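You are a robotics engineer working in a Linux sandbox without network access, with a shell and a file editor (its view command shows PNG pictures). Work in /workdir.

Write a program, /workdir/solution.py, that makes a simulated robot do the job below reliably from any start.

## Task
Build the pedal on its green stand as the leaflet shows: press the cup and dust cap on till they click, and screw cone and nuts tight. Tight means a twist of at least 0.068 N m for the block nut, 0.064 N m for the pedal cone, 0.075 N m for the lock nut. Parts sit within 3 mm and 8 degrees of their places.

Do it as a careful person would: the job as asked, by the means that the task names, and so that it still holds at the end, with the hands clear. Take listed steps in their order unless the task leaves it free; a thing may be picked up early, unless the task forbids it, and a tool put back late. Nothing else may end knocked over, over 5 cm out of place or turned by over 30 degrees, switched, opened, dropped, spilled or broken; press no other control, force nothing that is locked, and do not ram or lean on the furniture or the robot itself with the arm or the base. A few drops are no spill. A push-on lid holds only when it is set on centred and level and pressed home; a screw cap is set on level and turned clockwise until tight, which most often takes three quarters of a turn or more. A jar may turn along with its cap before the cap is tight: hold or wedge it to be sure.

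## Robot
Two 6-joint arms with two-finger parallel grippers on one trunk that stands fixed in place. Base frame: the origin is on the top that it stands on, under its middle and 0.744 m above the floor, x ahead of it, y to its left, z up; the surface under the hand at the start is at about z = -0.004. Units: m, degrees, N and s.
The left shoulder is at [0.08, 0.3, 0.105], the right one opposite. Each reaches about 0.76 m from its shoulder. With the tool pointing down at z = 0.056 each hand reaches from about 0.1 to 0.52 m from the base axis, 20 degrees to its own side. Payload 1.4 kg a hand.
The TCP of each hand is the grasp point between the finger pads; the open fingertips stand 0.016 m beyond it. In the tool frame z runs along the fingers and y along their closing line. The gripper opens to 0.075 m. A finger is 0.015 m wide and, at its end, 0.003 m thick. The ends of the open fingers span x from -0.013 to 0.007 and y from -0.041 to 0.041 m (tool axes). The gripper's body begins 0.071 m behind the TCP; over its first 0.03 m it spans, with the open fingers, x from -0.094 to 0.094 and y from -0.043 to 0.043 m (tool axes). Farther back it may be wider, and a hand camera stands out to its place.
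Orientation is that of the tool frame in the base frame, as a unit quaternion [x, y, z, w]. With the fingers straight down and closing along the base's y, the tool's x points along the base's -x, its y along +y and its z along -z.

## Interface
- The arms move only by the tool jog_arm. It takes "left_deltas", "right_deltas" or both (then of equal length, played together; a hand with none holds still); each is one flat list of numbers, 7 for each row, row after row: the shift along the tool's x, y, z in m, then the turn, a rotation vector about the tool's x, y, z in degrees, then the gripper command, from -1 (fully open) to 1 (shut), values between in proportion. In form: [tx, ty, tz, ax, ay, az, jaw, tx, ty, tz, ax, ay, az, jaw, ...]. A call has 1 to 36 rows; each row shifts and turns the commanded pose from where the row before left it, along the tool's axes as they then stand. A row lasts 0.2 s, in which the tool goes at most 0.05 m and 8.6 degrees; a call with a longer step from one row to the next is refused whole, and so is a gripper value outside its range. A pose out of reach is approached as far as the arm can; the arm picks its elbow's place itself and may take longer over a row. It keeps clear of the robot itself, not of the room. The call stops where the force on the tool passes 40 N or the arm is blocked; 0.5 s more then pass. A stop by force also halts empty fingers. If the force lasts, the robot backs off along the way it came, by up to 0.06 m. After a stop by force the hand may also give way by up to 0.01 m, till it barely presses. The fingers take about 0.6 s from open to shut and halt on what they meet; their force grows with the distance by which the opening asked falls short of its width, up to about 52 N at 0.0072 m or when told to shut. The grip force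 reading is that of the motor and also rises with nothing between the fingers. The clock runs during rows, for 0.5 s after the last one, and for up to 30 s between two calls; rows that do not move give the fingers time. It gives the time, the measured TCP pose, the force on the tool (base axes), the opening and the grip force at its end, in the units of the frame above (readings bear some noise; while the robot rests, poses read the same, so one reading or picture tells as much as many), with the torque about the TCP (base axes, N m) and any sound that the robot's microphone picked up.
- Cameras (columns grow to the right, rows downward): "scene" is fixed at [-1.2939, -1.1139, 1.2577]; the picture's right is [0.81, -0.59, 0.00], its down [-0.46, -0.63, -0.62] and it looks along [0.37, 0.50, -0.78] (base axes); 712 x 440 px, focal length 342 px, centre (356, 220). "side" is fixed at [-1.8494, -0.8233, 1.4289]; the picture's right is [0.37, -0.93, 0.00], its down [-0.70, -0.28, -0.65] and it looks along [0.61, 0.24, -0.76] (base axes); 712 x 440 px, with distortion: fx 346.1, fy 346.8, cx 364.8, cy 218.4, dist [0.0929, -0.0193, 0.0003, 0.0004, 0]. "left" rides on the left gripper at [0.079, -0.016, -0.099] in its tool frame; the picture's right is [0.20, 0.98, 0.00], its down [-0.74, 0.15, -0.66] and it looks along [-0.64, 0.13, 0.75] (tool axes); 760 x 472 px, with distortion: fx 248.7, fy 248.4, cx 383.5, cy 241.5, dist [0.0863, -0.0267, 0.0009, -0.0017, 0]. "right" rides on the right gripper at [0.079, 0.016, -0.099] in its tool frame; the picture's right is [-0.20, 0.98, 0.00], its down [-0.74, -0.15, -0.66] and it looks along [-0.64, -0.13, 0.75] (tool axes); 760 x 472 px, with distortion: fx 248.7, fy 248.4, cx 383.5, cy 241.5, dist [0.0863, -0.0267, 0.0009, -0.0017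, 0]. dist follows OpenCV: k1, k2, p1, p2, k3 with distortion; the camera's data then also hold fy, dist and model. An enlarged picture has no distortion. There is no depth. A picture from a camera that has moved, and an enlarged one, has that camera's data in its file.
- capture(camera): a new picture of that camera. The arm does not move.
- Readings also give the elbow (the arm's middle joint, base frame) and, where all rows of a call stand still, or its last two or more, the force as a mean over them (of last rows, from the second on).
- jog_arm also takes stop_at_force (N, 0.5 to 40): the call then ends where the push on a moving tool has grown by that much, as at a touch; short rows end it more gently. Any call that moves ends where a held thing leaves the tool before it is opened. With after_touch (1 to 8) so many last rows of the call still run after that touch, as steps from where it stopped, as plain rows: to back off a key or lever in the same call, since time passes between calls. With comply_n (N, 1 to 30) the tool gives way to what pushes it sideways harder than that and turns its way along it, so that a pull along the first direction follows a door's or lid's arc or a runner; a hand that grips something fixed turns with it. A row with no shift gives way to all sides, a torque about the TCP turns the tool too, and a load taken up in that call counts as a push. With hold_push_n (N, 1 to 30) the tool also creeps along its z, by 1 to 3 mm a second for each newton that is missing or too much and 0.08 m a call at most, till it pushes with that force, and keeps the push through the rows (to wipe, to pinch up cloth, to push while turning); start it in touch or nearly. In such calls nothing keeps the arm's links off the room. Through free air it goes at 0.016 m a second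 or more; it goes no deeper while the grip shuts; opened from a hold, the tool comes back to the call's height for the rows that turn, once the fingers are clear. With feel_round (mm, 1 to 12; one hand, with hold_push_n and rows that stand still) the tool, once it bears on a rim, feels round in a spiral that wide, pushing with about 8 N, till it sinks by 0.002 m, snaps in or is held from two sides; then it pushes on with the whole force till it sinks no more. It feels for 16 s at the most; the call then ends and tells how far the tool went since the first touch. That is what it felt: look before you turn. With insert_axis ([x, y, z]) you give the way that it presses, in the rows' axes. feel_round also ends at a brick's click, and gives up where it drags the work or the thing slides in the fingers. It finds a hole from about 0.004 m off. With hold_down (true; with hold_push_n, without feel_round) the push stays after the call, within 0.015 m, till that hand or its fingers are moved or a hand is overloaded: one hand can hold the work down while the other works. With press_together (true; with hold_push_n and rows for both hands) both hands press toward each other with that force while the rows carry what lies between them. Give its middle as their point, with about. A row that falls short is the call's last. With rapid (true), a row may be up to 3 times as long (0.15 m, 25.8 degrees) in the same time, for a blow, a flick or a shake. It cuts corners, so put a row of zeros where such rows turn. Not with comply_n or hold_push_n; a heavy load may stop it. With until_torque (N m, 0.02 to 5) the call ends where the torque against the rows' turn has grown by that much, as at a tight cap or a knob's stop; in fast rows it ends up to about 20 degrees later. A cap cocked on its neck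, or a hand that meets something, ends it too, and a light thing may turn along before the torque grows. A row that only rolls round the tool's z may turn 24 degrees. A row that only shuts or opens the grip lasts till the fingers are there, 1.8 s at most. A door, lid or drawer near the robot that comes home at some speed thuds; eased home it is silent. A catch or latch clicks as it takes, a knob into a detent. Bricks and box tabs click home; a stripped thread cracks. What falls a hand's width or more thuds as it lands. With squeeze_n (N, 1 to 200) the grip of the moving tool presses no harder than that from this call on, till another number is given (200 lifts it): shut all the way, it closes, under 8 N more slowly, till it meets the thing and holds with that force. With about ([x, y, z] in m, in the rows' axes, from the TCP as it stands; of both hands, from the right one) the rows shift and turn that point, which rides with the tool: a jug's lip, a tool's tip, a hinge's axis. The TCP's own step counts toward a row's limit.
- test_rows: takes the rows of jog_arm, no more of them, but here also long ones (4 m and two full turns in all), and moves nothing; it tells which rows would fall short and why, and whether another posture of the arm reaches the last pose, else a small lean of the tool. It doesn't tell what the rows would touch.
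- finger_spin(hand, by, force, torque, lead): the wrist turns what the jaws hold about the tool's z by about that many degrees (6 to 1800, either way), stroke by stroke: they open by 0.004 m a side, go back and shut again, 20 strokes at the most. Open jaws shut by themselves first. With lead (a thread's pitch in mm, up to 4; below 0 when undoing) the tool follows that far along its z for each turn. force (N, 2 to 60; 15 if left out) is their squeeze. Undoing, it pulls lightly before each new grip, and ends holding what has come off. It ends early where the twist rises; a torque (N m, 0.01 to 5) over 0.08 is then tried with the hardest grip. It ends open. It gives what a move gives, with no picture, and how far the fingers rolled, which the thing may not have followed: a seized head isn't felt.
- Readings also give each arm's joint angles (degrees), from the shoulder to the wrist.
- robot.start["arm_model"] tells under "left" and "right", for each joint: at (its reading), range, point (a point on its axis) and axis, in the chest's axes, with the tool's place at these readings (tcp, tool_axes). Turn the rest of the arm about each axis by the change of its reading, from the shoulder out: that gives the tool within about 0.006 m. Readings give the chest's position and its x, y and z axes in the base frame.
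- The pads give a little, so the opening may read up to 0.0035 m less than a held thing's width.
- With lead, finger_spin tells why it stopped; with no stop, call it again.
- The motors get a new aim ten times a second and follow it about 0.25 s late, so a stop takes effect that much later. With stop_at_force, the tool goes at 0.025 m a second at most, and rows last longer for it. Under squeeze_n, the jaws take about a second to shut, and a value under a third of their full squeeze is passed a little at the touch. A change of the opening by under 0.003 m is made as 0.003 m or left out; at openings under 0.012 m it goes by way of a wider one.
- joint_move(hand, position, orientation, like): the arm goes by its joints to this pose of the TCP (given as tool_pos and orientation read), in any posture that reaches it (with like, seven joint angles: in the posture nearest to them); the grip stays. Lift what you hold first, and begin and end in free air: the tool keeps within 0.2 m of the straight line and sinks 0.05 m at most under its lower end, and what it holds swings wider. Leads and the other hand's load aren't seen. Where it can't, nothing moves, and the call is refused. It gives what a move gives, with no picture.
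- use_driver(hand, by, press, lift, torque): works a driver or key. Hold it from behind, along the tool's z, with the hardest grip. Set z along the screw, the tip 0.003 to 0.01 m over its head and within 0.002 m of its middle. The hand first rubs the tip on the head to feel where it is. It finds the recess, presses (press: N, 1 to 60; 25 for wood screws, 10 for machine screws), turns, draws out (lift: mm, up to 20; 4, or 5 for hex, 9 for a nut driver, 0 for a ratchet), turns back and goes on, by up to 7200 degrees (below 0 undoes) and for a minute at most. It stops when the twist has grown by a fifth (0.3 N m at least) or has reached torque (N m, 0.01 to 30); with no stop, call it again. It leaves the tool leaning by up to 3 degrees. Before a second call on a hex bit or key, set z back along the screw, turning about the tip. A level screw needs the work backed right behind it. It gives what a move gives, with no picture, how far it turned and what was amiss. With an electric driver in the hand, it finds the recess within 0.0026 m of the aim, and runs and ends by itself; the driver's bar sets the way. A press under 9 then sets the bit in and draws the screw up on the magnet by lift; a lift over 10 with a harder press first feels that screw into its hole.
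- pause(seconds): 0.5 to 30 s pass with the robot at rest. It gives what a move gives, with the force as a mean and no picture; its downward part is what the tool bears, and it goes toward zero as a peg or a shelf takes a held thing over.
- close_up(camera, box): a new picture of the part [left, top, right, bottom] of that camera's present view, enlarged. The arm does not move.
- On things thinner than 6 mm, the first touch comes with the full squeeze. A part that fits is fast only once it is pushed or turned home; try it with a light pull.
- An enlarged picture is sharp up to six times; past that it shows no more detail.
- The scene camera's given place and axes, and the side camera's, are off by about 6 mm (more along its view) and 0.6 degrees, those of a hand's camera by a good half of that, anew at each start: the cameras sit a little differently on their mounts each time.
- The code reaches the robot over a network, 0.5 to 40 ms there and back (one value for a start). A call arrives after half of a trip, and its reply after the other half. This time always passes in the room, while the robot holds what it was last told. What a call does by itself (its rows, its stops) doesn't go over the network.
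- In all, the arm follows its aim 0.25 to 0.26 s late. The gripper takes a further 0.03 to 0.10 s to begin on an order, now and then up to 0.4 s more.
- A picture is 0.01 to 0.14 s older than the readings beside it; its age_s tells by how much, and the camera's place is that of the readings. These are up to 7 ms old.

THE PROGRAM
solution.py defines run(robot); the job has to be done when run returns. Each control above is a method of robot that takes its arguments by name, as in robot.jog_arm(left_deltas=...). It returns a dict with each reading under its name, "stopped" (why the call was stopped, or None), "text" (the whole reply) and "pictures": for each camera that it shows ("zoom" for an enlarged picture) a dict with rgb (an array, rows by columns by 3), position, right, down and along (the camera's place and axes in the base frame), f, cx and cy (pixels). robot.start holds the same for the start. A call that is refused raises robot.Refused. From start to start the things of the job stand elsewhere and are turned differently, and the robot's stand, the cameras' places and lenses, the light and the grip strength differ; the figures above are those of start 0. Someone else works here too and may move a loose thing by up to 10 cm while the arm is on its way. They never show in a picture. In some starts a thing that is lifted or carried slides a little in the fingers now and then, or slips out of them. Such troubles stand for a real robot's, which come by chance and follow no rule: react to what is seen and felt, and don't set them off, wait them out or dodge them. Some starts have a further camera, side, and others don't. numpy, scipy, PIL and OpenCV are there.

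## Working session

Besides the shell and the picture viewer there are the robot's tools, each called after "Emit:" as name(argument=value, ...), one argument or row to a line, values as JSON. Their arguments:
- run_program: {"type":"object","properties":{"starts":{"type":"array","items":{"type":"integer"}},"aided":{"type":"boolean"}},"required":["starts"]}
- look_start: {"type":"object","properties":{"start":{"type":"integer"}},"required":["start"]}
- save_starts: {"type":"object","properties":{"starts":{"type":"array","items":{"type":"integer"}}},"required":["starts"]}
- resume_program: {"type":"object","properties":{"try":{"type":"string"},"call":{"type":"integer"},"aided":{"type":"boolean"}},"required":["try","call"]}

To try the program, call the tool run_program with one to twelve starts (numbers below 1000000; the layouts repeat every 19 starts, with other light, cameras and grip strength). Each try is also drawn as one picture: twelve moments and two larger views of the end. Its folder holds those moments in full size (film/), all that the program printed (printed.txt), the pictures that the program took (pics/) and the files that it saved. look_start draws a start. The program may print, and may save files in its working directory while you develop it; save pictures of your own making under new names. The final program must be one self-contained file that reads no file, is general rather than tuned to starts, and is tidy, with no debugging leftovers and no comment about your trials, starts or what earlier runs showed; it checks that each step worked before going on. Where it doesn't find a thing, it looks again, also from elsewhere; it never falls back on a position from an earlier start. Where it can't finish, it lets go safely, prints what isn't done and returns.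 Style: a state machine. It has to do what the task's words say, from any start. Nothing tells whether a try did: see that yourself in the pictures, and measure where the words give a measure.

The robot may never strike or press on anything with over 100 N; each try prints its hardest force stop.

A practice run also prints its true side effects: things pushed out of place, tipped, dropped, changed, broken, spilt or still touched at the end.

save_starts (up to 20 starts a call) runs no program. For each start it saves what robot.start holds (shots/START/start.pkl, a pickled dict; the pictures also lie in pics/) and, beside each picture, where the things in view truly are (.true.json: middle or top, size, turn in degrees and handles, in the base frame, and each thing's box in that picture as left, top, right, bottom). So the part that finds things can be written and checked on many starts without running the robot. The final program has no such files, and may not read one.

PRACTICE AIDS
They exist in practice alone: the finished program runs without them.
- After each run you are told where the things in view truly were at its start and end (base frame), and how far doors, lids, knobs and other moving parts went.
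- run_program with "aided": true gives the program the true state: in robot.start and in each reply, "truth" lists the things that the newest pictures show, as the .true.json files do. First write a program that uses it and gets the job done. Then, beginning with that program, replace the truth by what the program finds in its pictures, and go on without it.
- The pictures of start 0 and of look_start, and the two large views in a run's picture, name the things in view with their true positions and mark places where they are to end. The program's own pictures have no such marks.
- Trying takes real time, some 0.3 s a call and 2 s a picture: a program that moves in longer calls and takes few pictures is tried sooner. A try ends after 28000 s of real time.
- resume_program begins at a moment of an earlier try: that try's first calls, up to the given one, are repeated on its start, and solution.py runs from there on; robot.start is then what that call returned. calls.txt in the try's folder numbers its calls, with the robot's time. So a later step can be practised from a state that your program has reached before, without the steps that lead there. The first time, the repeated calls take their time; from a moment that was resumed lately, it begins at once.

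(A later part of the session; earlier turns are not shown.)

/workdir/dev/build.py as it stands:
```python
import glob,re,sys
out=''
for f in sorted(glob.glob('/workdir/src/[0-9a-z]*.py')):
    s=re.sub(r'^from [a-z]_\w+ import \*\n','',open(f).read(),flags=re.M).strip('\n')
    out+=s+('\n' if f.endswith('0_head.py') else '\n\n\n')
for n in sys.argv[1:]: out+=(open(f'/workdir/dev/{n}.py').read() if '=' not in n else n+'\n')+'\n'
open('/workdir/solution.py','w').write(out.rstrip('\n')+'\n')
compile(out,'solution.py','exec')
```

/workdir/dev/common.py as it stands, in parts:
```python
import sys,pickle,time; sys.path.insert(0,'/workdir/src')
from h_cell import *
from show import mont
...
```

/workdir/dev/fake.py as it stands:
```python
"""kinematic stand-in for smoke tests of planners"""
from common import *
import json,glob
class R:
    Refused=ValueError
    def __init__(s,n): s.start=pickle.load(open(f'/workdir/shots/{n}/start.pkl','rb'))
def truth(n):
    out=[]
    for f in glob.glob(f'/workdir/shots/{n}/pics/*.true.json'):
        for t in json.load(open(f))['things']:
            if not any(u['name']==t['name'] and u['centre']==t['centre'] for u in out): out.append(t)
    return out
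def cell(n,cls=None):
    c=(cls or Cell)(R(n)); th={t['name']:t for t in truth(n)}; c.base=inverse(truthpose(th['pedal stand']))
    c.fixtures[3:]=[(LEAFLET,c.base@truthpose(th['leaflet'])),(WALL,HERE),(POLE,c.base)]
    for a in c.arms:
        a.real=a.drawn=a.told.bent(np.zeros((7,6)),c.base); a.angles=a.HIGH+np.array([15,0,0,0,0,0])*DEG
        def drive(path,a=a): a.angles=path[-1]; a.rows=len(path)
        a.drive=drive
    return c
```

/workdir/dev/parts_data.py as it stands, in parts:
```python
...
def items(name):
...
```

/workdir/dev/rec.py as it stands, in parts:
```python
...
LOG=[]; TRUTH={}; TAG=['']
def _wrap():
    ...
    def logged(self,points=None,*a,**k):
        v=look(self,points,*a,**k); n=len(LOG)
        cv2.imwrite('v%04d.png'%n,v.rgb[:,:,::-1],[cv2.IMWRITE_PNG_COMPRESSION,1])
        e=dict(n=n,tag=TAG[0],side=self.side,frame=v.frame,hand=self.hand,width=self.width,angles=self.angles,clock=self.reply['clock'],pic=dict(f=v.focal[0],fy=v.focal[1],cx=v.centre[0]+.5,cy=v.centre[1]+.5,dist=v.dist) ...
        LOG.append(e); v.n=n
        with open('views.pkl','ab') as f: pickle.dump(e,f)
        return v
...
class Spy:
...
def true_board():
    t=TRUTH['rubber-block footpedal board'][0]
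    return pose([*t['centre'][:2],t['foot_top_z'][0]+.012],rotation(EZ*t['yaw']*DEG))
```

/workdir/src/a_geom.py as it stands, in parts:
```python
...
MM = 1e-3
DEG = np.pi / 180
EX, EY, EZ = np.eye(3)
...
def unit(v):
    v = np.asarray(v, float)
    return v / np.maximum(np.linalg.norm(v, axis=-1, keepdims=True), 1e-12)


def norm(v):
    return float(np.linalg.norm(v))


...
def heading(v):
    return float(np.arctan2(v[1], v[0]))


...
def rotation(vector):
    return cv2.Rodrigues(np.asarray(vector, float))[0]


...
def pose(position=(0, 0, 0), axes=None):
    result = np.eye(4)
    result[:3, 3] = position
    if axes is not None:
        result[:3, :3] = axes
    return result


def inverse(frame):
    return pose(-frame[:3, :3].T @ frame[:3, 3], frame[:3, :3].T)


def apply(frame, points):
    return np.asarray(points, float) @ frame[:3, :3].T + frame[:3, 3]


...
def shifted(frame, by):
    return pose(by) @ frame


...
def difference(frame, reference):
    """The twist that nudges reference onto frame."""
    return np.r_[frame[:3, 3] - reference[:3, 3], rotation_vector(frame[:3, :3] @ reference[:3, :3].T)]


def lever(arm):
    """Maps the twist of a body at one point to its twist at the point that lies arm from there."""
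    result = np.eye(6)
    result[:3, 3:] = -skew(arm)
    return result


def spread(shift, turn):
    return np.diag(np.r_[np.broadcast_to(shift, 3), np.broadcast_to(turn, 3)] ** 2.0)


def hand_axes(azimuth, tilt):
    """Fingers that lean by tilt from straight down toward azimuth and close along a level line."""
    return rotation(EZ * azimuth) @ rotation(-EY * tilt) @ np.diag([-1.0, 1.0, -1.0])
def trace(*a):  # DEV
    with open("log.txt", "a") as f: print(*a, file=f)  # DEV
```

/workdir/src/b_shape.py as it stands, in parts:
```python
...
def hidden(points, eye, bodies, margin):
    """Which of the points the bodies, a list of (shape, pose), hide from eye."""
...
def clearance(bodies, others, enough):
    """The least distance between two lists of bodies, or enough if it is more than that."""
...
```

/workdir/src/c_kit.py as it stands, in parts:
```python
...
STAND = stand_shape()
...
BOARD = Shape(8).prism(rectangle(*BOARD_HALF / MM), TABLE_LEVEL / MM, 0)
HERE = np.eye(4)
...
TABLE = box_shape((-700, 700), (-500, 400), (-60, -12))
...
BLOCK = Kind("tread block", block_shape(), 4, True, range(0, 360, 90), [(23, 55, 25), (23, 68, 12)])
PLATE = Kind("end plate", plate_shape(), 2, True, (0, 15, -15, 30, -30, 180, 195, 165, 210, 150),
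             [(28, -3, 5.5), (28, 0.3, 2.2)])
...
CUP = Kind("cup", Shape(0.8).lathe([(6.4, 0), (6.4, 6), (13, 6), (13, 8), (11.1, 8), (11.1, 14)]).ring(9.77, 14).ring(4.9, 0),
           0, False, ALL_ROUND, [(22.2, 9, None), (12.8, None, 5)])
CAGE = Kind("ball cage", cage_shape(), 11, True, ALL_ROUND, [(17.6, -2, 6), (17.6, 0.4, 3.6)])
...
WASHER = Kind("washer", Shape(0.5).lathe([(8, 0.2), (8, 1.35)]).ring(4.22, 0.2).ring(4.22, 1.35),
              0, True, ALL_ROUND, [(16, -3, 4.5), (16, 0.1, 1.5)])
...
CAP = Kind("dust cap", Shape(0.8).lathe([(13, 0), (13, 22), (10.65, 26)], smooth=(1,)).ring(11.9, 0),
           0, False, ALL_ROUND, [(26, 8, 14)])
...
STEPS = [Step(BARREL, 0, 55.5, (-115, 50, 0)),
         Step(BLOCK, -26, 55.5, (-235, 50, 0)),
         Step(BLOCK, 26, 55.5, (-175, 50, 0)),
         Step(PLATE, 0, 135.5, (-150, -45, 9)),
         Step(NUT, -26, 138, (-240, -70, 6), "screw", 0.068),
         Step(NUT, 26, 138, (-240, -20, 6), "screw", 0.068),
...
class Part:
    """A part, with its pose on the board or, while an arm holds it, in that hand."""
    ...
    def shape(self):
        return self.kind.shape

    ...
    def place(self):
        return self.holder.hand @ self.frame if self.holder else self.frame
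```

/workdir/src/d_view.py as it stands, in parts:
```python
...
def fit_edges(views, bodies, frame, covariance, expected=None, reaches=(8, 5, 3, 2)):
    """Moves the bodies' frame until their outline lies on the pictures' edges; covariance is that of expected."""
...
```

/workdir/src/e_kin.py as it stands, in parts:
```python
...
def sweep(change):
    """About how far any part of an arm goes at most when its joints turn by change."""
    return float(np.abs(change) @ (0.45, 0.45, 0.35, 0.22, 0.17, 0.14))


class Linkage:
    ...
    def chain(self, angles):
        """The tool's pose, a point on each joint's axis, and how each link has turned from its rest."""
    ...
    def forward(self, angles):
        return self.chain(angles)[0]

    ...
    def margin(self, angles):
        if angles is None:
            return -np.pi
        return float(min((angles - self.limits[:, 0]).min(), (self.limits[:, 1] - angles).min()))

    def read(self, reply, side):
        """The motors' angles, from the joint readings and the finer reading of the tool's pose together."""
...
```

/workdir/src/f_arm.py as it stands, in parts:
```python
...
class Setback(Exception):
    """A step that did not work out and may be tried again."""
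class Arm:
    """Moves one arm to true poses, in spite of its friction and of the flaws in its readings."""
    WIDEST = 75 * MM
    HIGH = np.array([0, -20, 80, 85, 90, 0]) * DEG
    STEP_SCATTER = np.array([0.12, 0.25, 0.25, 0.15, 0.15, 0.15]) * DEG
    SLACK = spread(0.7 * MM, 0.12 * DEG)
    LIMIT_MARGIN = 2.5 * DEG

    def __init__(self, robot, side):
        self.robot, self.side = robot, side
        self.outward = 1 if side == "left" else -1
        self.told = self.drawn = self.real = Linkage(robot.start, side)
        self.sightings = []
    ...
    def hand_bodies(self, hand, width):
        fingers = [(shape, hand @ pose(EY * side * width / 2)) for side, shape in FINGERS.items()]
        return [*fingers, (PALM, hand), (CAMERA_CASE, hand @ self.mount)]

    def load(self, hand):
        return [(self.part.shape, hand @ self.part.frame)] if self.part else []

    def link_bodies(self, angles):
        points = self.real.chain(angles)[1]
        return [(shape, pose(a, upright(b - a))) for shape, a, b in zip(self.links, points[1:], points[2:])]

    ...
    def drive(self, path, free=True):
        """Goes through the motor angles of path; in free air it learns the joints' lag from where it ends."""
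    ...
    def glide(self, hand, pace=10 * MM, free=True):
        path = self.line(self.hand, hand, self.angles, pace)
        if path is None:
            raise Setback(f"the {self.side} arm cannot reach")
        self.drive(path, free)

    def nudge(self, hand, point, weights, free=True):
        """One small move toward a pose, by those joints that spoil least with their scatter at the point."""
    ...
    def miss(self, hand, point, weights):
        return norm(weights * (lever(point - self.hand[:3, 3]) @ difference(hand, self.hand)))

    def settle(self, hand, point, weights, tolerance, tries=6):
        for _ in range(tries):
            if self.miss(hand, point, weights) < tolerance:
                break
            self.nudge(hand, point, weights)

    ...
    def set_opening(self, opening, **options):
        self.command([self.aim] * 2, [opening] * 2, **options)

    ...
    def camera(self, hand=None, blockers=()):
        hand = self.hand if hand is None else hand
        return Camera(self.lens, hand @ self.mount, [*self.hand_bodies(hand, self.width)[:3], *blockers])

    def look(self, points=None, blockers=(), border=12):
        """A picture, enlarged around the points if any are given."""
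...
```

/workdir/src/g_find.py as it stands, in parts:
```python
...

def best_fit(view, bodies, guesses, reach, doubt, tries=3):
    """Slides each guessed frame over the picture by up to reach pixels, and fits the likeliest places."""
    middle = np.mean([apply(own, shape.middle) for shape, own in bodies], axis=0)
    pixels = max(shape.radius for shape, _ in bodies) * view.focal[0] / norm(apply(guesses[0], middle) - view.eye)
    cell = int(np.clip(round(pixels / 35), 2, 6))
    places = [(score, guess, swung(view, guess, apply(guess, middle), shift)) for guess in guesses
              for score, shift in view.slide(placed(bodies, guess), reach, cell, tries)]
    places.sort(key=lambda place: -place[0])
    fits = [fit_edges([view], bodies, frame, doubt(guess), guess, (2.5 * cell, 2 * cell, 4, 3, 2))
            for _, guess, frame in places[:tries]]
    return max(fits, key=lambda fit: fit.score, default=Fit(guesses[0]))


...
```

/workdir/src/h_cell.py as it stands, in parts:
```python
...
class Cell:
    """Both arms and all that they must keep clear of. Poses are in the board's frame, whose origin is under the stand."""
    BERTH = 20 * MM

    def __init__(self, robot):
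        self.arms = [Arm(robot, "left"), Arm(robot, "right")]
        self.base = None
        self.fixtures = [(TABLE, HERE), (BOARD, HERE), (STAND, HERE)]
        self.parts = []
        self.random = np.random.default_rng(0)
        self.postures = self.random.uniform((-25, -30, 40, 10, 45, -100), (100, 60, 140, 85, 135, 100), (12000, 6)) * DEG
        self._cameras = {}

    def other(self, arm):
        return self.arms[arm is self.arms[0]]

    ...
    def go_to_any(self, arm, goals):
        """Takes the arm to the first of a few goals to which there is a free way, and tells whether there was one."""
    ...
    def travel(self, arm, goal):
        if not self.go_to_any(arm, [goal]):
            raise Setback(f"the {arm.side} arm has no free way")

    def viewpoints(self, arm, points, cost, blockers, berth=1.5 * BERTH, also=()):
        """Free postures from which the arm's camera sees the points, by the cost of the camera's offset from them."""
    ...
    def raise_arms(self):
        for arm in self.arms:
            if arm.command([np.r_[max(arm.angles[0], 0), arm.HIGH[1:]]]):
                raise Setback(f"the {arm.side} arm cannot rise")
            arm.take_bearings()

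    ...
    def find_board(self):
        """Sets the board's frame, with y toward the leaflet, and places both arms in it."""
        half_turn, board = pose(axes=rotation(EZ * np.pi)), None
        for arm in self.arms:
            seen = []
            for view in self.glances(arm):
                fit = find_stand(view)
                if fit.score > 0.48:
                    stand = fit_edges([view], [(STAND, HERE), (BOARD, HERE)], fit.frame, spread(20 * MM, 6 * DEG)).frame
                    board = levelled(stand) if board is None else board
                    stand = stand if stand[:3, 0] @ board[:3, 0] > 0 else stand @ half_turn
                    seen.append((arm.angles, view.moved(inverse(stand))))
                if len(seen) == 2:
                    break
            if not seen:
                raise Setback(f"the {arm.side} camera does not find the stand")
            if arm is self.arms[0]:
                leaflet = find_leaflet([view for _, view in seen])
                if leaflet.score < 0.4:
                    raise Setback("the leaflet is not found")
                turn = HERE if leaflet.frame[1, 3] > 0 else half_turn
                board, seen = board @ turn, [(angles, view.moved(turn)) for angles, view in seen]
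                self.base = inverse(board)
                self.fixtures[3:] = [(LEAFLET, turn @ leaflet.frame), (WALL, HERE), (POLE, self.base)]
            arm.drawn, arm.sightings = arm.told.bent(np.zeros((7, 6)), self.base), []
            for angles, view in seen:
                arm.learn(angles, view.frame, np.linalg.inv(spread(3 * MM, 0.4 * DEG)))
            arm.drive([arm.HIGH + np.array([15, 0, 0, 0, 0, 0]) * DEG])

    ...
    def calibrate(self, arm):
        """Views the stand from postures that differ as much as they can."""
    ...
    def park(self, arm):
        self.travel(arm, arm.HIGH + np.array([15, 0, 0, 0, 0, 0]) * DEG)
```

View /workdir/pics/m.png

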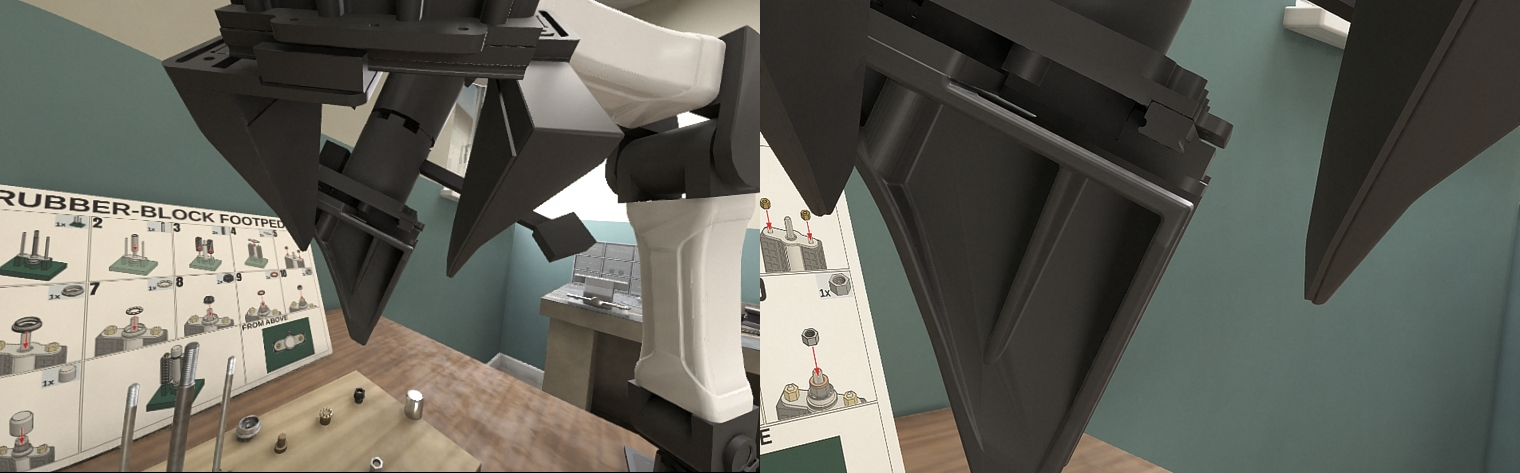

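```bash
cd /workdir && cat > src/i_plan.py <<'E'
from h_cell import *


# ---------------------------------------------------------------- choosing grips

PAD = np.array([1.1, 0, 10.6]) * MM
TIP_CORNERS = np.array([(-4.3, 0, 16), (6.5, 0, 16)]) * MM
HOVER = 22 * MM


@dataclass(eq=False)
class Grip:
    """A way to hold a part: its pose in the hand, and its width there."""
    frame: np.ndarray
    width: float
    cost: float = 0.0

    def turned(self, angle):
        return Grip(self.frame @ pose(axes=rotation(-EZ * angle)), self.width, self.cost)

    def hand(self, place):
        return place @ inverse(self.frame)


@dataclass(eq=False)
class Descent:
    """A straight way down to a part's place, from the motor angles above."""
    arm: Arm
    grip: Grip
    place: np.ndarray
    opening: float
    above: np.ndarray
    cost: float


def grip_at(width, edge, lean):
    """The grip whose fingertips reach to the height edge of a part, and lean by that angle from its axis."""
    axes = hand_axes(0, lean)
    reach = (TIP_CORNERS - PAD) @ axes[2]
    height = edge - (reach.min() if abs(lean) <= np.pi / 2 else reach.max())
    return Grip(inverse(pose(height * EZ - axes @ PAD, axes)), width, abs(lean - 35 * DEG))


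def grips(kind, leans):
    for rank, (width, lowest, highest) in enumerate(kind.bands):
        for lean in leans:
            edge = lowest if abs(lean) <= 90 else highest
            if edge is not None:
                grip = grip_at(width * MM, edge * MM, lean * DEG)
                grip.cost += 0.5 * rank
                yield grip


def variants(kind, grip):
    """The grips that hold a part just as this one does, for all that can be told."""
    turned_ones = [grip.turned(turn * DEG) for turn in kind.grip_turns]
    over = pose(2 * kind.shape.middle[2] * EZ, rotation(EX * np.pi))
    return turned_ones + [Grip(g.frame @ over, g.width, g.cost) for g in turned_ones if kind.reversible]


class Planner:
    """Finds grips, and poses for them, that the arms reach with room to spare."""
    LEANS = (35, 27, 42, 18, 50, 60, 70, 80, 90, 8, -5, -20)

    def __init__(self, cell):
        self.cell = cell

    def strain(self, arm, angles):
        """How awkward a posture is."""
        near_limit = max(0.0, 1 - arm.real.margin(angles) / (12 * DEG))
        return near_limit + 0.25 * (angles[4] - np.pi / 2) ** 2 + 0.15 * angles[5] ** 2 + max(0.0, 1 - angles[2])

    def crowding(self, arm, angles, hand, opening, without=()):
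        """How close a posture comes to things, or None if it is too close."""
        bodies, links = arm.hand_bodies(hand, opening), arm.link_bodies(angles)
        things = self.cell.things(without)
        floor, furniture, small = things[:2], self.cell.fixtures[3:], [things[2], *things[len(self.cell.fixtures):]]
        total = 0.0
        for mine, others, least, ample in ((bodies[:2], floor, 0, 1), (bodies[2:], floor + small, 8, 20),
                                           (bodies[:2], small, 0.8, 5), (bodies + links, furniture, 12, 30),
                                           (bodies, links[:1], 15, 30), (links[1:], floor + small, 12, 25)):
            room = clearance(mine, others, ample * MM) / MM
            if room < least:
                return None
            total += 0.5 * (ample - room) / (ample - least)
        return total

    def descent(self, arm, grip, place, opening, rises, without=()):
        """The way down to a place from the highest of rises (least, most) that the arm can make."""
        hand = grip.hand(place)
        angles, cost = arm.reach(hand), 0.0
        for rise in np.unique(np.r_[np.arange(0, rises[1], 12 * MM), rises]):
            higher = None if angles is None else arm.reach(shifted(hand, rise * EZ), angles)
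            crowding = None if higher is None else self.crowding(arm, higher, shifted(hand, rise * EZ), opening, without)
            if crowding is None:
                if rise <= rises[0]:
                    return None
                cost += 6 * (rises[1] - rise)
                break
            angles, cost = higher, max(cost, crowding + self.strain(arm, higher))
        return Descent(arm, grip, place, opening, angles, cost)

    def cheapest(self, arm, options, work_out, enough=3):
        """The best descent for the (grip, place) options, of which those with easy postures are tried first."""
        postures = [(arm.reach(grip.hand(place)), grip, place) for grip, place in options]
        postures = sorted((p for p in postures if p[0] is not None), key=lambda p: self.strain(arm, p[0]))
        found = filter(None, (work_out(grip, place) for _, grip, place in postures))
        return min(itertools.islice(found, enough), key=lambda descent: descent.cost, default=None)

    def picking(self, arm, part, grip):
        def work_out(variant, place):
            for spare in (22, 14, 8):
                descent = self.descent(arm, variant, place, grip.width + spare * MM, (35 * MM, 115 * MM), [part])
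                if descent:
                    eye = (variant.hand(place) @ arm.mount)[:3, 3] + 20 * MM * EZ
                    unseen = hidden(apply(place, part.shape.corners), eye, self.cell.things([part])[2:], 0).mean()
                    descent.cost += 2 * unseen + (22 - spare) / 20
                    return descent
            return None

        options = []
        for variant in variants(part.kind, grip):
            hand = variant.hand(part.frame)
            if abs(hand[2, 1]) < np.sin(9 * DEG) and hand[2, 2] < -np.cos(62 * DEG):
                options.append((variant, part.frame))
        return self.cheapest(arm, options, work_out)

    def placing(self, arm, step, grip):
        """The way down the step's rod or spindle, to where the part is let go of or first turned."""
        def work_out(_, place):
            for drop in np.arange(0, 11 if step.kind in (CAGE, WASHER) else 1) * MM:
                lowest = shifted(place, drop * EZ)
                rise = step.tip + HOVER - lowest[2, 3]
                descent = self.descent(arm, grip, lowest, grip.width + 5 * MM, (rise, rise))
                if descent:
                    descent.cost += drop / (10 * MM)
                    return descent
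            return None

        folds = step.kind.folds if step.kind in (BLOCK, PLATE) else 24
        height = step.tip - 4 * MM if step.fixing == "screw" else None
        return self.cheapest(arm, [(grip, step.frame(height, 2 * np.pi * k / folds)) for k in range(folds)], work_out)

    def direct(self, part, step):
        """The best descent to a part with a grip in which the same arm can also build it in."""
        best, least = None, np.inf
        for grip in sorted(grips(part.kind, self.LEANS), key=lambda grip: grip.cost):
            for arm in self.cell.arms if grip.cost + 0.6 < least else ():
                picking = self.picking(arm, part, grip)
                placing = picking and self.placing(arm, step, upright_grip(part.kind, picking.grip))
                if placing and grip.cost + picking.cost + placing.cost < least:
                    best, least = picking, grip.cost + picking.cost + placing.cost
        return best


def upright_grip(kind, grip):
    """The same grip with a reversible part counted as standing the way up that suits the hand."""
    over = pose(2 * kind.shape.middle[2] * EZ, rotation(EX * np.pi))
    if kind.reversible and grip.frame[:3, 2] @ (0.5, 0, 1) > 0:
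        return Grip(grip.frame @ over, grip.width, grip.cost)
    return grip
E
cat > src/j_skill.py <<'E'
from i_plan import *


# ---------------------------------------------------------------- handling parts

class Handler:
    """Picks parts up and threads them on, guided by both hand cameras."""
    SQUEEZE = 35
    AT_PART = np.array([1, 1, 1, 0.02, 0.02, 0.02])
    AT_TIP = np.array([1, 1, 0.3, 0.015, 0.015, 0.01])

    def __init__(self, cell):
        self.cell = cell
        self.planner = Planner(cell)

    def inspect(self, arm, part, reach):
        """Improves the pose of a lying part, which may be up to reach off, and tells whether it shows there."""
        corners = apply(part.frame, part.shape.corners)
        pixels = reach / norm(corners.mean(axis=0) - arm.camera().eye)
        view = self.cell.look(arm, corners, [part, BOARD, TABLE], border=4 + pixels * arm.lens["f"])
        doubt = part.doubt + spread(1.0 * MM, 0.3 * DEG)
        fit = best_fit(view, [(part.shape, HERE)], [part.frame], pixels * view.focal[0], lambda _: doubt)
        trace("  inspect", view.n, part.kind.name, round(fit.score, 2), difference(fit.frame, part.frame) / np.repeat([MM, DEG], 3))  # DEV
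        if fit.score > 0.4:
            part.frame, part.doubt = fit.frame, np.linalg.inv(np.linalg.inv(doubt) + fit.info)
        return fit.score > 0.4

    def pick(self, part, descent):
        arm, grip = descent.arm, descent.grip
        self.cell.park(self.cell.other(arm))
        arm.set_opening(arm.WIDEST)
        self.cell.travel(arm, descent.above)
        if not self.inspect(arm, part, 8 * MM):
            part.frame = None
            raise Setback(f"the {part.kind.name} is not where it was")
        arm.set_opening(descent.opening)
        rise = arm.hand[2, 3] - grip.hand(part.frame)[2, 3]
        clear = apply(part.frame, part.shape.corners)[:, 2].max() - apply(grip.hand(part.frame), TIP_CORNERS)[:, 2].min()
        for height, tolerance in ((clear + 8 * MM, 2 * MM), (2 * MM, 1.5 * MM)):
            goal = shifted(grip.hand(part.frame), min(height, rise) * EZ)
            arm.glide(goal)
            arm.settle(goal, apply(goal, PAD), self.AT_PART, tolerance)
            self.inspect(arm, part, 3 * MM)
        for _ in range(3):
            goal = grip.hand(part.frame)
            if arm.miss(goal, apply(goal, PAD), self.AT_PART) < 0.8 * MM:
                break
            arm.settle(goal, apply(goal, PAD), self.AT_PART, 0.6 * MM)
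            self.inspect(arm, part, 2 * MM)
        self.grasp(arm, part, grip)
        start = arm.hand
        arm.glide(shifted(start, 14 * MM * EZ), 4 * MM, free=False)
        arm.glide(shifted(start, (rise - 3 * MM) * EZ), 15 * MM)

    def grasp(self, arm, part, grip):
        frame = inverse(arm.hand) @ part.frame
        arm.set_opening(0, squeeze_n=self.SQUEEZE)
        trace("  grasp", arm.side, difference(frame, grip.frame) / np.repeat([MM, DEG], 3), "width", arm.width, grip.width, arm.reply[arm.side + "_grip_force"])  # DEV
        if not -4 * MM < arm.width - grip.width < 2.5 * MM:
            raise Setback(f"the fingers missed the {part.kind.name}")
        frame = shifted(frame, -EY * apply(frame, apply(inverse(grip.frame), PAD))[1])
        part.frame = upright_grip(part.kind, Grip(frame, grip.width)).frame
        part.doubt = spread(np.array([1.2, 0.6, 1.2]) * MM, np.array([1, 1.5, 1]) * DEG)
        part.holder, arm.part = arm, part

    def post_watcher(self, arm, hands, points):
        """Brings the other arm to where it sees the points across the line of sight of an arm at the poses hands."""
        watcher, middle = self.cell.other(arm), np.mean(points, axis=0)
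        sight = unit((hands[0] @ arm.mount)[:2, 3] - middle[:2])
        worker = [body for hand in hands for body in arm.hand_bodies(hand, arm.width) + arm.link_bodies(arm.reach(hand))]

        def cost(offsets, postures):
            distance = np.linalg.norm(offsets, axis=1)
            return (5 * distance + 1.2 * (unit(offsets[:, :2]) @ sight) ** 2 + 2 * (offsets[:, 2] / distance - 0.35) ** 2
                    + 0.05 * np.linalg.norm(postures - watcher.angles, axis=1))

        blockers = self.cell.fixtures[3:] + worker[:7]
        return self.cell.go_to_any(watcher, self.cell.viewpoints(watcher, points, cost, blockers, also=worker))

    def view_pedal(self, arm, points):
        """A close picture of points on the pedal; the pedal's own edges tell exactly where the camera is."""
        built = [part for part in self.cell.parts if part.step and not part.holder]
        view = self.cell.look(arm, points, [STAND, BOARD, TABLE, *built], border=8)
        view.blockers += arm.load(arm.hand)
        bodies = [(STAND, HERE), *((part.shape, part.frame) for part in built)]
        carry = lever(-arm.hand[:3, 3])
        doubt = carry @ spread(1.5 * MM, 0.3 * DEG) @ carry.T
        fit = best_fit(view, bodies, [HERE], 0.025 * view.focal[0], lambda _: doubt, 2, np.mean(points, axis=0))
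        trace("  pedal", view.n, arm.side, round(fit.score, 2), difference(inverse(fit.frame) @ arm.hand, arm.hand) / np.repeat([MM, DEG], 3))  # DEV
        if fit.score > 0.35:
            arm.slack = difference(inverse(fit.frame) @ arm.hand, arm.real.forward(arm.angles))
            view.frame = arm.camera().frame
        return view

    def measure(self, arm, step):
        """Finds the held part's pose beside the pedal with both cameras."""
        part = arm.part
        tips = np.array([(0, 0, 165), (-26, 0, 148), (26, 0, 148), (0, 0, 138)]) * MM
        points = np.vstack([apply(part.place, part.shape.corners), tips])
        views = [self.view_pedal(each, points) for each in (arm, self.cell.other(arm))]
        hands = [body for each in self.cell.arms for body in each.hand_bodies(each.hand, each.width)[:3]]
        for view in views:
            view.blockers = self.cell.things()[2:] + hands
        turn = np.kron(np.eye(2), arm.hand[:3, :3])
        doubt = turn @ (part.doubt + spread(0.3 * MM, 0.5 * DEG)) @ turn.T
        fit = fit_edges(views, [(part.shape, HERE)], part.place, doubt, reaches=(12, 8, 5, 3, 2))
        trace("  held", round(fit.score, 2), difference(inverse(arm.hand) @ fit.frame, part.frame) / np.repeat([MM, DEG], 3), "at", fit.frame[:3, 3] / MM, "lean", fit.frame[:2, 2] / DEG, "yaw", round(heading(fit.frame[:3, 0]) / DEG, 1))  # DEV
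        part.frame = inverse(arm.hand) @ fit.frame
        part.doubt = turn.T @ np.linalg.inv(np.linalg.inv(doubt) + fit.info) @ turn

    def line_up(self, arm, step, place, tolerance):
        """Brings the held part to a place in free air until the cameras see it there."""
        for _ in range(6):
            goal = place @ inverse(arm.part.frame)
            if norm(arm.part.place[:3, 3] - place[:3, 3]) > 4 * MM:
                arm.glide(goal, 5 * MM)
            arm.settle(goal, place[:3, 3], self.AT_TIP, 0.8 * tolerance)
            self.measure(arm, step)
            if arm.miss(place @ inverse(arm.part.frame), place[:3, 3], self.AT_TIP) < tolerance:
                break

    def carry_over(self, arm, step):
        """Takes the held part to just above its rod or the spindle."""
        descent = self.planner.placing(arm, step, Grip(arm.part.frame, arm.width))
        if descent is None:
            raise Setback(f"the {step.kind.name} cannot be built in as it is held")
        yaw = heading(descent.place[:3, 0])
        hands = [descent.grip.hand(place) for place in (step.frame(step.tip, yaw), descent.place, step.frame(step.tip + HOVER, yaw))]
        self.cell.travel(arm, descent.above)
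        around = np.array([(0, 0, -6), (4, 0, 3), (-4, 0, 3), (0, 4, 3), (0, -4, 3)]) * MM
        self.post_watcher(arm, [shifted(hands[0], 5 * MM * EZ), *hands[1:]], apply(step.frame(step.tip), around))
        self.measure(arm, step)
        self.line_up(arm, step, step.frame(step.tip + 7 * MM, yaw), 1.2 * MM)
        return descent
E
python3 - <<'E'
s=open('/workdir/src/g_find.py').read()
s=s.replace("def best_fit(view, bodies, guesses, reach, doubt, tries=3):","def best_fit(view, bodies, guesses, reach, doubt, tries=3, middle=None):")
s=s.replace("    middle = np.mean([apply(own, shape.middle) for shape, own in bodies], axis=0)\n","    middle = bodies[0][0].middle if middle is None else middle\n")
s=s.replace("np.clip(round(pixels / 35), 2, 6)","np.clip(round(pixels / 35), 2, 4)")
open('/workdir/src/g_find.py','w').write(s)
s=open('/workdir/dev/rec.py').read()
s=s.replace("truth=self.robot.truth)","truth=self.robot.truth,call=self.robot.calls,arms=[(a.hand,a.width,a.mount,a.real.chain(a.angles)[1]) for a in CELL[0].arms],parts=[(p.kind.name,None if p.frame is None else p.place,bool(p.holder)) for p in CELL[0].parts])")
s=s.replace("LOG=[];","LOG=[]; CELL=[None];")
s+='''
def note(*a): trace('[%d %.0fs]'%(CELL[0].arms[0].robot.calls,max(x.reply['clock'] for x in CELL[0].arms)),*a)
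NAMES={'barrel':'chrome barrel','cup':'pedal cup','cone':'pedal cone','washer':'copper washer'}
KINDS=list(dict.fromkeys(s.kind for s in STEPS))
def true_parts(c):
    B=inverse(true_board())
    for k in KINDS:
        for t in TRUTH.get(NAMES.get(k.name,k.name),[]):
            R=B[:3,:3]@rotation(EZ*t['yaw']*DEG)@rotation(EX*t['tilt']*DEG)
            c.parts.append(Part(k,pose(apply(B,t['centre'])-R@k.shape.middle,R),spread(np.array([2,2,1])*MM,np.array([.3,.3,3])*DEG)))
class _P(pickle.Pickler):
    def persistent_id(s,o):
        if isinstance(o,Spy): return 'robot'
        if isinstance(o,Step): return 'STEPS[%d]'%STEPS.index(o)
        if isinstance(o,(Shape,Kind)):
            for k,v in globals().items():
                if v is o and k.isupper(): return k
        if isinstance(o,type) and globals().get(o.__name__) is o and o.__module__==Arm.__module__: return o.__name__
def checkpoint(c,extra=None):
    keep=c._cameras,c.postures,[(a.reply,a.lens) for a in c.arms]; c._cameras={}; c.postures=None
    for a in c.arms: a.reply={k:v for k,v in a.reply.items() if k not in('pictures','truth')}; a.lens={**a.lens,'rgb':np.zeros((472,760,0))}
    with open('ck%d.pkl'%c.arms[0].robot.calls,'wb') as f: _P(f).dump((c,extra,TRUTH,len(LOG)))
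    c._cameras,c.postures=keep[:2]; note('CHECKPOINT',extra)
def restore(robot):
    import io,base64,zlib
    class U(pickle.Unpickler):
        def persistent_load(s,k): return robot if k=='robot' else eval(k)
    c,extra,T,n=U(io.BytesIO(zlib.decompress(base64.b64decode(CK)))).load(); TRUTH.update(T); robot.calls=CKCALL; CELL[0]=c
    c.postures=np.random.default_rng(0).uniform(*c.POSTURE_RANGE,(12000,6))*DEG
    return c,extra
'''
open('/workdir/dev/rec.py','w').write(s)
s=open('/workdir/src/h_cell.py').read()
s=s.replace("self.random.uniform((-25, -30, 40, 10, 45, -100), (100, 60, 140, 85, 135, 100), (12000, 6))","self.random.uniform(*self.POSTURE_RANGE, (12000, 6))")
s=s.replace("    BERTH = 20 * MM\n","    BERTH = 20 * MM\n    POSTURE_RANGE = (-25, -30, 40, 10, 45, -100), (100, 60, 140, 85, 135, 100)\n")
s=s.replace('''        self.travel(arm, arm.HIGH + np.array([15, 0, 0, 0, 0, 0]) * DEG)''','''        if sweep(arm.angles - arm.PARKED) > 50 * MM:
            self.travel(arm, arm.PARKED)''').replace("arm.drive([arm.HIGH + np.array([15, 0, 0, 0, 0, 0]) * DEG])","arm.drive([arm.PARKED])")
open('/workdir/src/h_cell.py','w').write(s)
s=open('/workdir/src/f_arm.py').read()
s=s.replace("    STEP_SCATTER","    PARKED = np.array([18, -20, 80, 85, 90, 0]) * DEG\n    STEP_SCATTER",1)
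open('/workdir/src/f_arm.py','w').write(s)
s=open('/workdir/dev/build.py').read()
s=s.replace("for n in sys.argv[1:]: out","""args=[]
for n in sys.argv[1:]:
    if n.endswith('.pkl'):
        import base64,zlib; args+=['CK=%r'%base64.b64encode(zlib.compress(open(n,'rb').read())),'CKCALL='+re.findall(r'ck(\\d+)',n)[0]]
    else: args.append(n)
if not args: out=re.sub(r'^.*# DEV\\n','',out,flags=re.M)
for n in args: out""")
open('/workdir/dev/build.py','w').write(s)
E
sed -i 's/from h_cell import/from j_skill import/' dev/common.py
cat >> dev/fake.py <<'E'
NAMES={'barrel':'chrome barrel','cup':'pedal cup','cone':'pedal cone','washer':'copper washer'}
KINDS=list(dict.fromkeys(s.kind for s in STEPS))
def parts(c,n):
    th=truth(n)
    for k in KINDS:
        T=[t for t in th if t['name']==NAMES.get(k.name,k.name)]; st=[s for s in STEPS if s.kind is k]
        if k not in(BLOCK,CUP,CAP): T=[]
        for t in T:
            R=c.base[:3,:3]@rotation(EZ*t['yaw']*DEG)@rotation(EX*t['tilt']*DEG)
            F=pose(apply(c.base,t['centre'])-R@k.shape.middle,R); c.parts.append(Part(k,F,spread(.002,.01)))
        for s in st[len(T):]: c.parts.append(Part(k,pose(np.array(s.peg)*MM),spread(.002,.01)))
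E
cd dev; cat > t4.py <<'E'
from fake import *
for n in map(int,sys.argv[1:]):
    c=cell(n); parts(c,n); P=Planner(c); out=[]; t=time.time()
    for s in STEPS:
        p=[p for p in c.parts if p.kind is s.kind and not p.step][0]; d=P.direct(p,s)
        if d:
            g=upright_grip(p.kind,d.grip); e=P.placing(d.arm,s,g); out.append('%s:%s%d %.1f+%.1f'%(s.kind.name.split()[-1],d.arm.side[0],round(np.degrees(np.arctan2(-g.frame[0,2],-g.frame[2,2]))),d.cost,e.cost))
        else: out.append(s.kind.name.upper()+' NONE')
        p.step=s; p.frame=s.frame()
    print(n,' | '.join(out),'%.0fs'%(time.time()-t))
E
python3 t4.py 1 4 6 8 14 18
```

```text
1 barrel:l35 0.0+0.2 | block:r60 0.0+0.0 | TREAD BLOCK NONE | plate:l35 0.0+0.4 | nut:l35 0.0+0.0 | nut:l35 0.0+0.0 | cup:l35 0.2+0.2 | cage:l35 0.0+1.4 | cone:l35 0.0+0.0 | washer:l35 0.0+0.3 | nut:l35 0.0+0.1 | cap:l35 0.0+0.1 11s
4 barrel:l35 0.0+0.4 | block:l50 0.0+0.7 | block:l42 0.1+0.2 | plate:l35 0.2+0.3 | nut:l35 0.2+0.0 | nut:l35 0.2+0.1 | cup:r35 0.0+0.3 | cage:l35 0.0+1.4 | cone:l35 0.0+0.0 | washer:l35 0.0+0.3 | nut:l35 0.0+0.1 | cap:l35 0.2+0.1 10s
6 barrel:l35 0.0+0.3 | block:l60 0.1+0.6 | block:l60 1.1+0.7 | plate:l35 0.2+0.3 | nut:l35 0.2+0.0 | nut:l35 0.0+0.1 | cup:r35 0.0+0.2 | cage:r35 0.0+1.4 | cone:r35 0.1+0.0 | washer:r35 0.0+0.3 | nut:l35 0.0+0.1 | cap:r35 0.0+0.1 11s
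8 barrel:r60 0.1+0.2 | block:l60 1.1+0.2 | TREAD BLOCK NONE | plate:l42 0.1+0.3 | nut:l42 1.0+0.1 | BLOCK NUT NONE | cup:l35 0.0+0.2 | cage:l35 0.0+1.4 | cone:l35 0.0+0.0 | washer:l35 0.0+0.3 | nut:l35 0.1+0.0 | cap:l35 0.4+0.1 13s
14 barrel:l35 0.0+0.2 | TREAD BLOCK NONE | TREAD BLOCK NONE | plate:l35 0.0+0.3 | nut:l35 0.0+0.0 | nut:l35 0.0+0.0 | cup:l35 0.0+0.2 | cage:l35 0.0+1.4 | cone:l35 0.0+0.0 | washer:l35 0.0+0.3 | nut:l35 0.0+0.1 | cap:l35 0.0+0.1 11s
18 barrel:l35 0.0+0.5 | block:l50 0.1+0.3 | block:l50 0.2+0.3 | plate:l35 0.1+0.3 | nut:l35 0.1+0.0 | nut:l35 0.0+0.1 | cup:r35 0.0+0.2 | cage:r35 0.0+1.4 | cone:r35 0.1+0.0 | washer:r35 0.0+0.3 | nut:l35 0.0+0.1 | cap:r35 0.0+0.1 12s
```

```bash
cd /workdir && cat > dev/exp6.py <<'E'
def setup(robot):
    c=CELL[0]=Cell(robot); c.raise_arms(); TAG[0]='find'; c.find_board()
    for a in c.arms:
        TAG[0]='cal'; c.calibrate(a); c.park(a)
    true_parts(c); checkpoint(c,0); return c
def enter(h,a,s,yaw,depth):
    h.line_up(a,s,s.frame(s.tip+2.5*MM,yaw),.45*MM)
    place=s.frame(s.tip-depth,yaw); note('enter'); a.nudge(place@inverse(a.part.frame),place[:3,3],np.array([1,1,.6,.015,.015,.01]),free=False); h.measure(a,s)
def run(robot):
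    robot=Spy(robot)
    c,first=restore(robot) if 'CK' in globals() else (setup(robot),0)
    h=Handler(c)
    for i,s in list(enumerate(STEPS))[first:5]:
        TAG[0]=s.kind.name; note('==',s.kind.name)
        p=[p for p in c.parts if p.kind is s.kind and not p.step][0]; d=h.planner.direct(p,s); a=d.arm
        h.pick(p,d); note('carry'); e=h.carry_over(a,s); yaw=heading(e.place[:3,0])
        enter(h,a,s,yaw,4*MM)
        if s.fixing=='screw': checkpoint(c,i); break
        a.glide(shifted(e.place,-1*MM*EZ)@inverse(p.frame),4*MM,free=False); note('down',p.place[:3,3]/MM,(a.aim-a.angles)/DEG); h.measure(a,s)
        p.frame=p.place; p.holder=a.part=None; p.step=s; a.drive([a.angles],False); a.set_opening(a.width+7*MM)
        a.glide(shifted(a.hand,(.19-apply(a.hand,TIP_CORNERS)[:,2].min())*EZ)); p.frame=s.frame(); c.look(a); checkpoint(c,i+1)
E
python3 dev/build.py rec exp6
```

```text
(no output)
```

Emit:
run_program(
  starts=[4,18],
  aided=true,
)

```text
start 4: the program crashed; ended at 321 s after 250 calls; force stops 1, the hardest at 45 N; side effects: rp block is still touched; picture: runs/010_start4/film.png
truly, at the start (base frame, m): chrome barrel middle [0.353, 0.174, 0.045], turned -98.0 degrees; tread block middle [0.186, 0.045, 0.045], turned -156.0 degrees; tread block middle [0.378, 0.329, 0.045], turned 38.0 degrees; block nut middle [0.302, 0.307, 0.015], turned -98.0 degrees; pedal cup middle [0.369, -0.04, 0.012], turned -167.0 degrees; dust cap middle [0.235, -0.227, 0.006], turned 177.0 degrees; leaflet middle [0.574, 0.111, 0.126], turned -104.0 degrees; pedal stand middle [0.287, 0.067, 0.088], turned -98.0 degrees; rubber-block footpedal board middle [0.287, 0.067, 0.006], turned -98.0 degrees; green work shorts middle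 [0.386, 0.574, 0.027], its own corners (two of the hem, then the upper outer ends) [[0.403, 0.618, -0.005], [0.274, 0.628, -0.005], [0.26, 0.524, -0.001], [0.403, 0.478, -0.004]], the middle of its top edge [0.309, 0.565, -0.005], 18% lying open
truly, at the end (base frame, m): chrome barrel middle [0.287, 0.067, 0.101], turned -83.0 degrees; tread block middle [0.29, 0.09, 0.177], turned 171.0 degrees; tread block middle [0.378, 0.329, 0.045], turned 38.0 degrees; end plate middle [0.264, 0.222, 0.016], turned -98.0 degrees; ball cage middle [0.313, -0.108, 0.015], turned -98.0 degrees; block nut middle [0.302, 0.307, 0.015], turned -98.0 degrees; block nut middle [0.252, 0.315, 0.015], turned -98.0 degrees; pedal cup middle [0.369, -0.04, 0.012], turned -167.0 degrees; dust cap middle [0.235, -0.227, 0.006], turned 177.0 degrees; pedal stand middle [0.287, 0.067, 0.088], turned -98.0 degrees; rubber-block footpedal board middle [0.287, 0.067, 0.006], turned -98.0 degrees; leaflet middle [0.574, 0.111, 0.126], turned -104.0 degrees
Traceback (most recent call last):
  File "solution.py", line 1574, in run
    a.glide(shifted(e.place,-1*MM*EZ)@inverse(p.frame),4*MM,free=False); note('down',p.place[:3,3]/MM,(a.aim-a.angles)/DEG); h.measure(a,s)
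    ~~~~~~~^^^^^^^^^^^^^^^^^^^^^^^^^^^^^^^^^^^^^^^^^^^^^^^^^^^^^^^^^^^^
  File "solution.py", line 894, in glide
    self.drive(path, free)
    ~~~~~~~~~~^^^^^^^^^^^^
  File "solution.py", line 874, in drive
    raise Setback(f"the {self.side} arm was stopped: {stopped}")
<run_path>.Setback: the left arm was stopped: stopped in row 17 (left hand): the force on the tool passed its limit at 45 N (the readings are from after the stop); the commanded pose is now the measured one

start 18: the program crashed; ended at 531 s after 433 calls; force stops 0; side effects: none; picture: runs/010_start18/film.png
truly, at the start (base frame, m): chrome barrel middle [0.425, 0.106, 0.043], turned -98.0 degrees; tread block middle [0.272, 0.01, 0.043], turned 15.0 degrees; tread block middle [0.384, 0.322, 0.031], turned -137.0 degrees; end plate middle [0.336, 0.155, 0.013], turned -98.0 degrees; ball cage middle [0.383, -0.176, 0.013], turned -98.0 degrees; block nut middle [0.374, 0.24, 0.012], turned -98.0 degrees; block nut middle [0.325, 0.248, 0.012], turned -98.0 degrees; pedal cup middle [0.432, -0.06, 0.01], turned -96.0 degrees; pedal cone middle [0.375, -0.235, 0.013], turned -98.0 degrees; dust cap middle [0.331, -0.225, 0.016], turned 51.0 degrees; green work shorts middle [0.46, 0.507, 0.024], its own corners (two of the hem, then the upper outer ends) [[0.477, 0.55, -0.008], [0.347, 0.561, -0.008], [0.333, 0.457, -0.003], [0.476, 0.41, -0.007]], the middle of its top edge [0.382, 0.498, -0.008], 18% lying open; pedal stand middle [0.359, 0.0, 0.085], turned -98.0 degrees; rubber-block footpedal board middle [0.359, 0.0, 0.004], turned -98.0 degrees; leaflet middle [0.621, -0.013, 0.124], turned -108.0 degrees
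truly, at the end (base frame, m): chrome barrel middle [0.359, 0.0, 0.099], turned -98.0 degrees; tread block middle [0.362, 0.025, 0.099], turned -8.0 degrees; tread block middle [0.355, -0.026, 0.099], turned 84.0 degrees; end plate middle [0.331, 0.155, 0.012], turned -94.0 degrees; ball cage middle [0.383, -0.176, 0.013], turned -98.0 degrees; copper washer middle [0.303, -0.103, 0.013], turned -98.0 degrees; block nut middle [0.325, 0.248, 0.012], turned -98.0 degrees; pedal cup middle [0.432, -0.06, 0.01], turned -96.0 degrees; pedal cone middle [0.375, -0.235, 0.013], turned -98.0 degrees; lock nut middle [0.294, -0.162, 0.012], turned -98.0 degrees; dust cap middle [0.331, -0.225, 0.016], turned 51.0 degrees; pedal stand middle [0.359, 0.0, 0.085], turned -98.0 degrees; rubber-block footpedal board middle [0.359, 0.0, 0.004], turned -98.0 degrees; leaflet middle [0.621, -0.013, 0.124], turned -108.0 degrees; sprung saddle board middle [0.339, 0.003, -0.283], turned -98.0 degrees; green work shorts middle [0.46, 0.507, 0.024], its own corners (two of the hem, then the upper outer ends) [[0.477, 0.55, -0.008], [0.347, 0.561, -0.008], [0.333, 0.457, -0.003], [0.476, 0.41, -0.007]], the middle of its top edge [0.382, 0.498, -0.008], 18% lying open
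Traceback (most recent call last):
  File "solution.py", line 1571, in run
    h.pick(p,d); note('carry'); e=h.carry_over(a,s); yaw=heading(e.place[:3,0])
    ~~~~~~^^^^^
  File "solution.py", line 1409, in pick
    arm.glide(shifted(start, 14 * MM * EZ), 4 * MM, free=False)
    ~~~~~~~~~^^^^^^^^^^^^^^^^^^^^^^^^^^^^^^^^^^^^^^^^^^^^^^^^^^
  File "solution.py", line 894, in glide
    self.drive(path, free)
    ~~~~~~~~~~^^^^^^^^^^^^
  File "solution.py", line 874, in drive
    raise Setback(f"the {self.side} arm was stopped: {stopped}")
<run_path>.Setback: the left arm was stopped: stopped in row 4 (left hand): the held thing left the tool; the commanded pose is now the measured one
```

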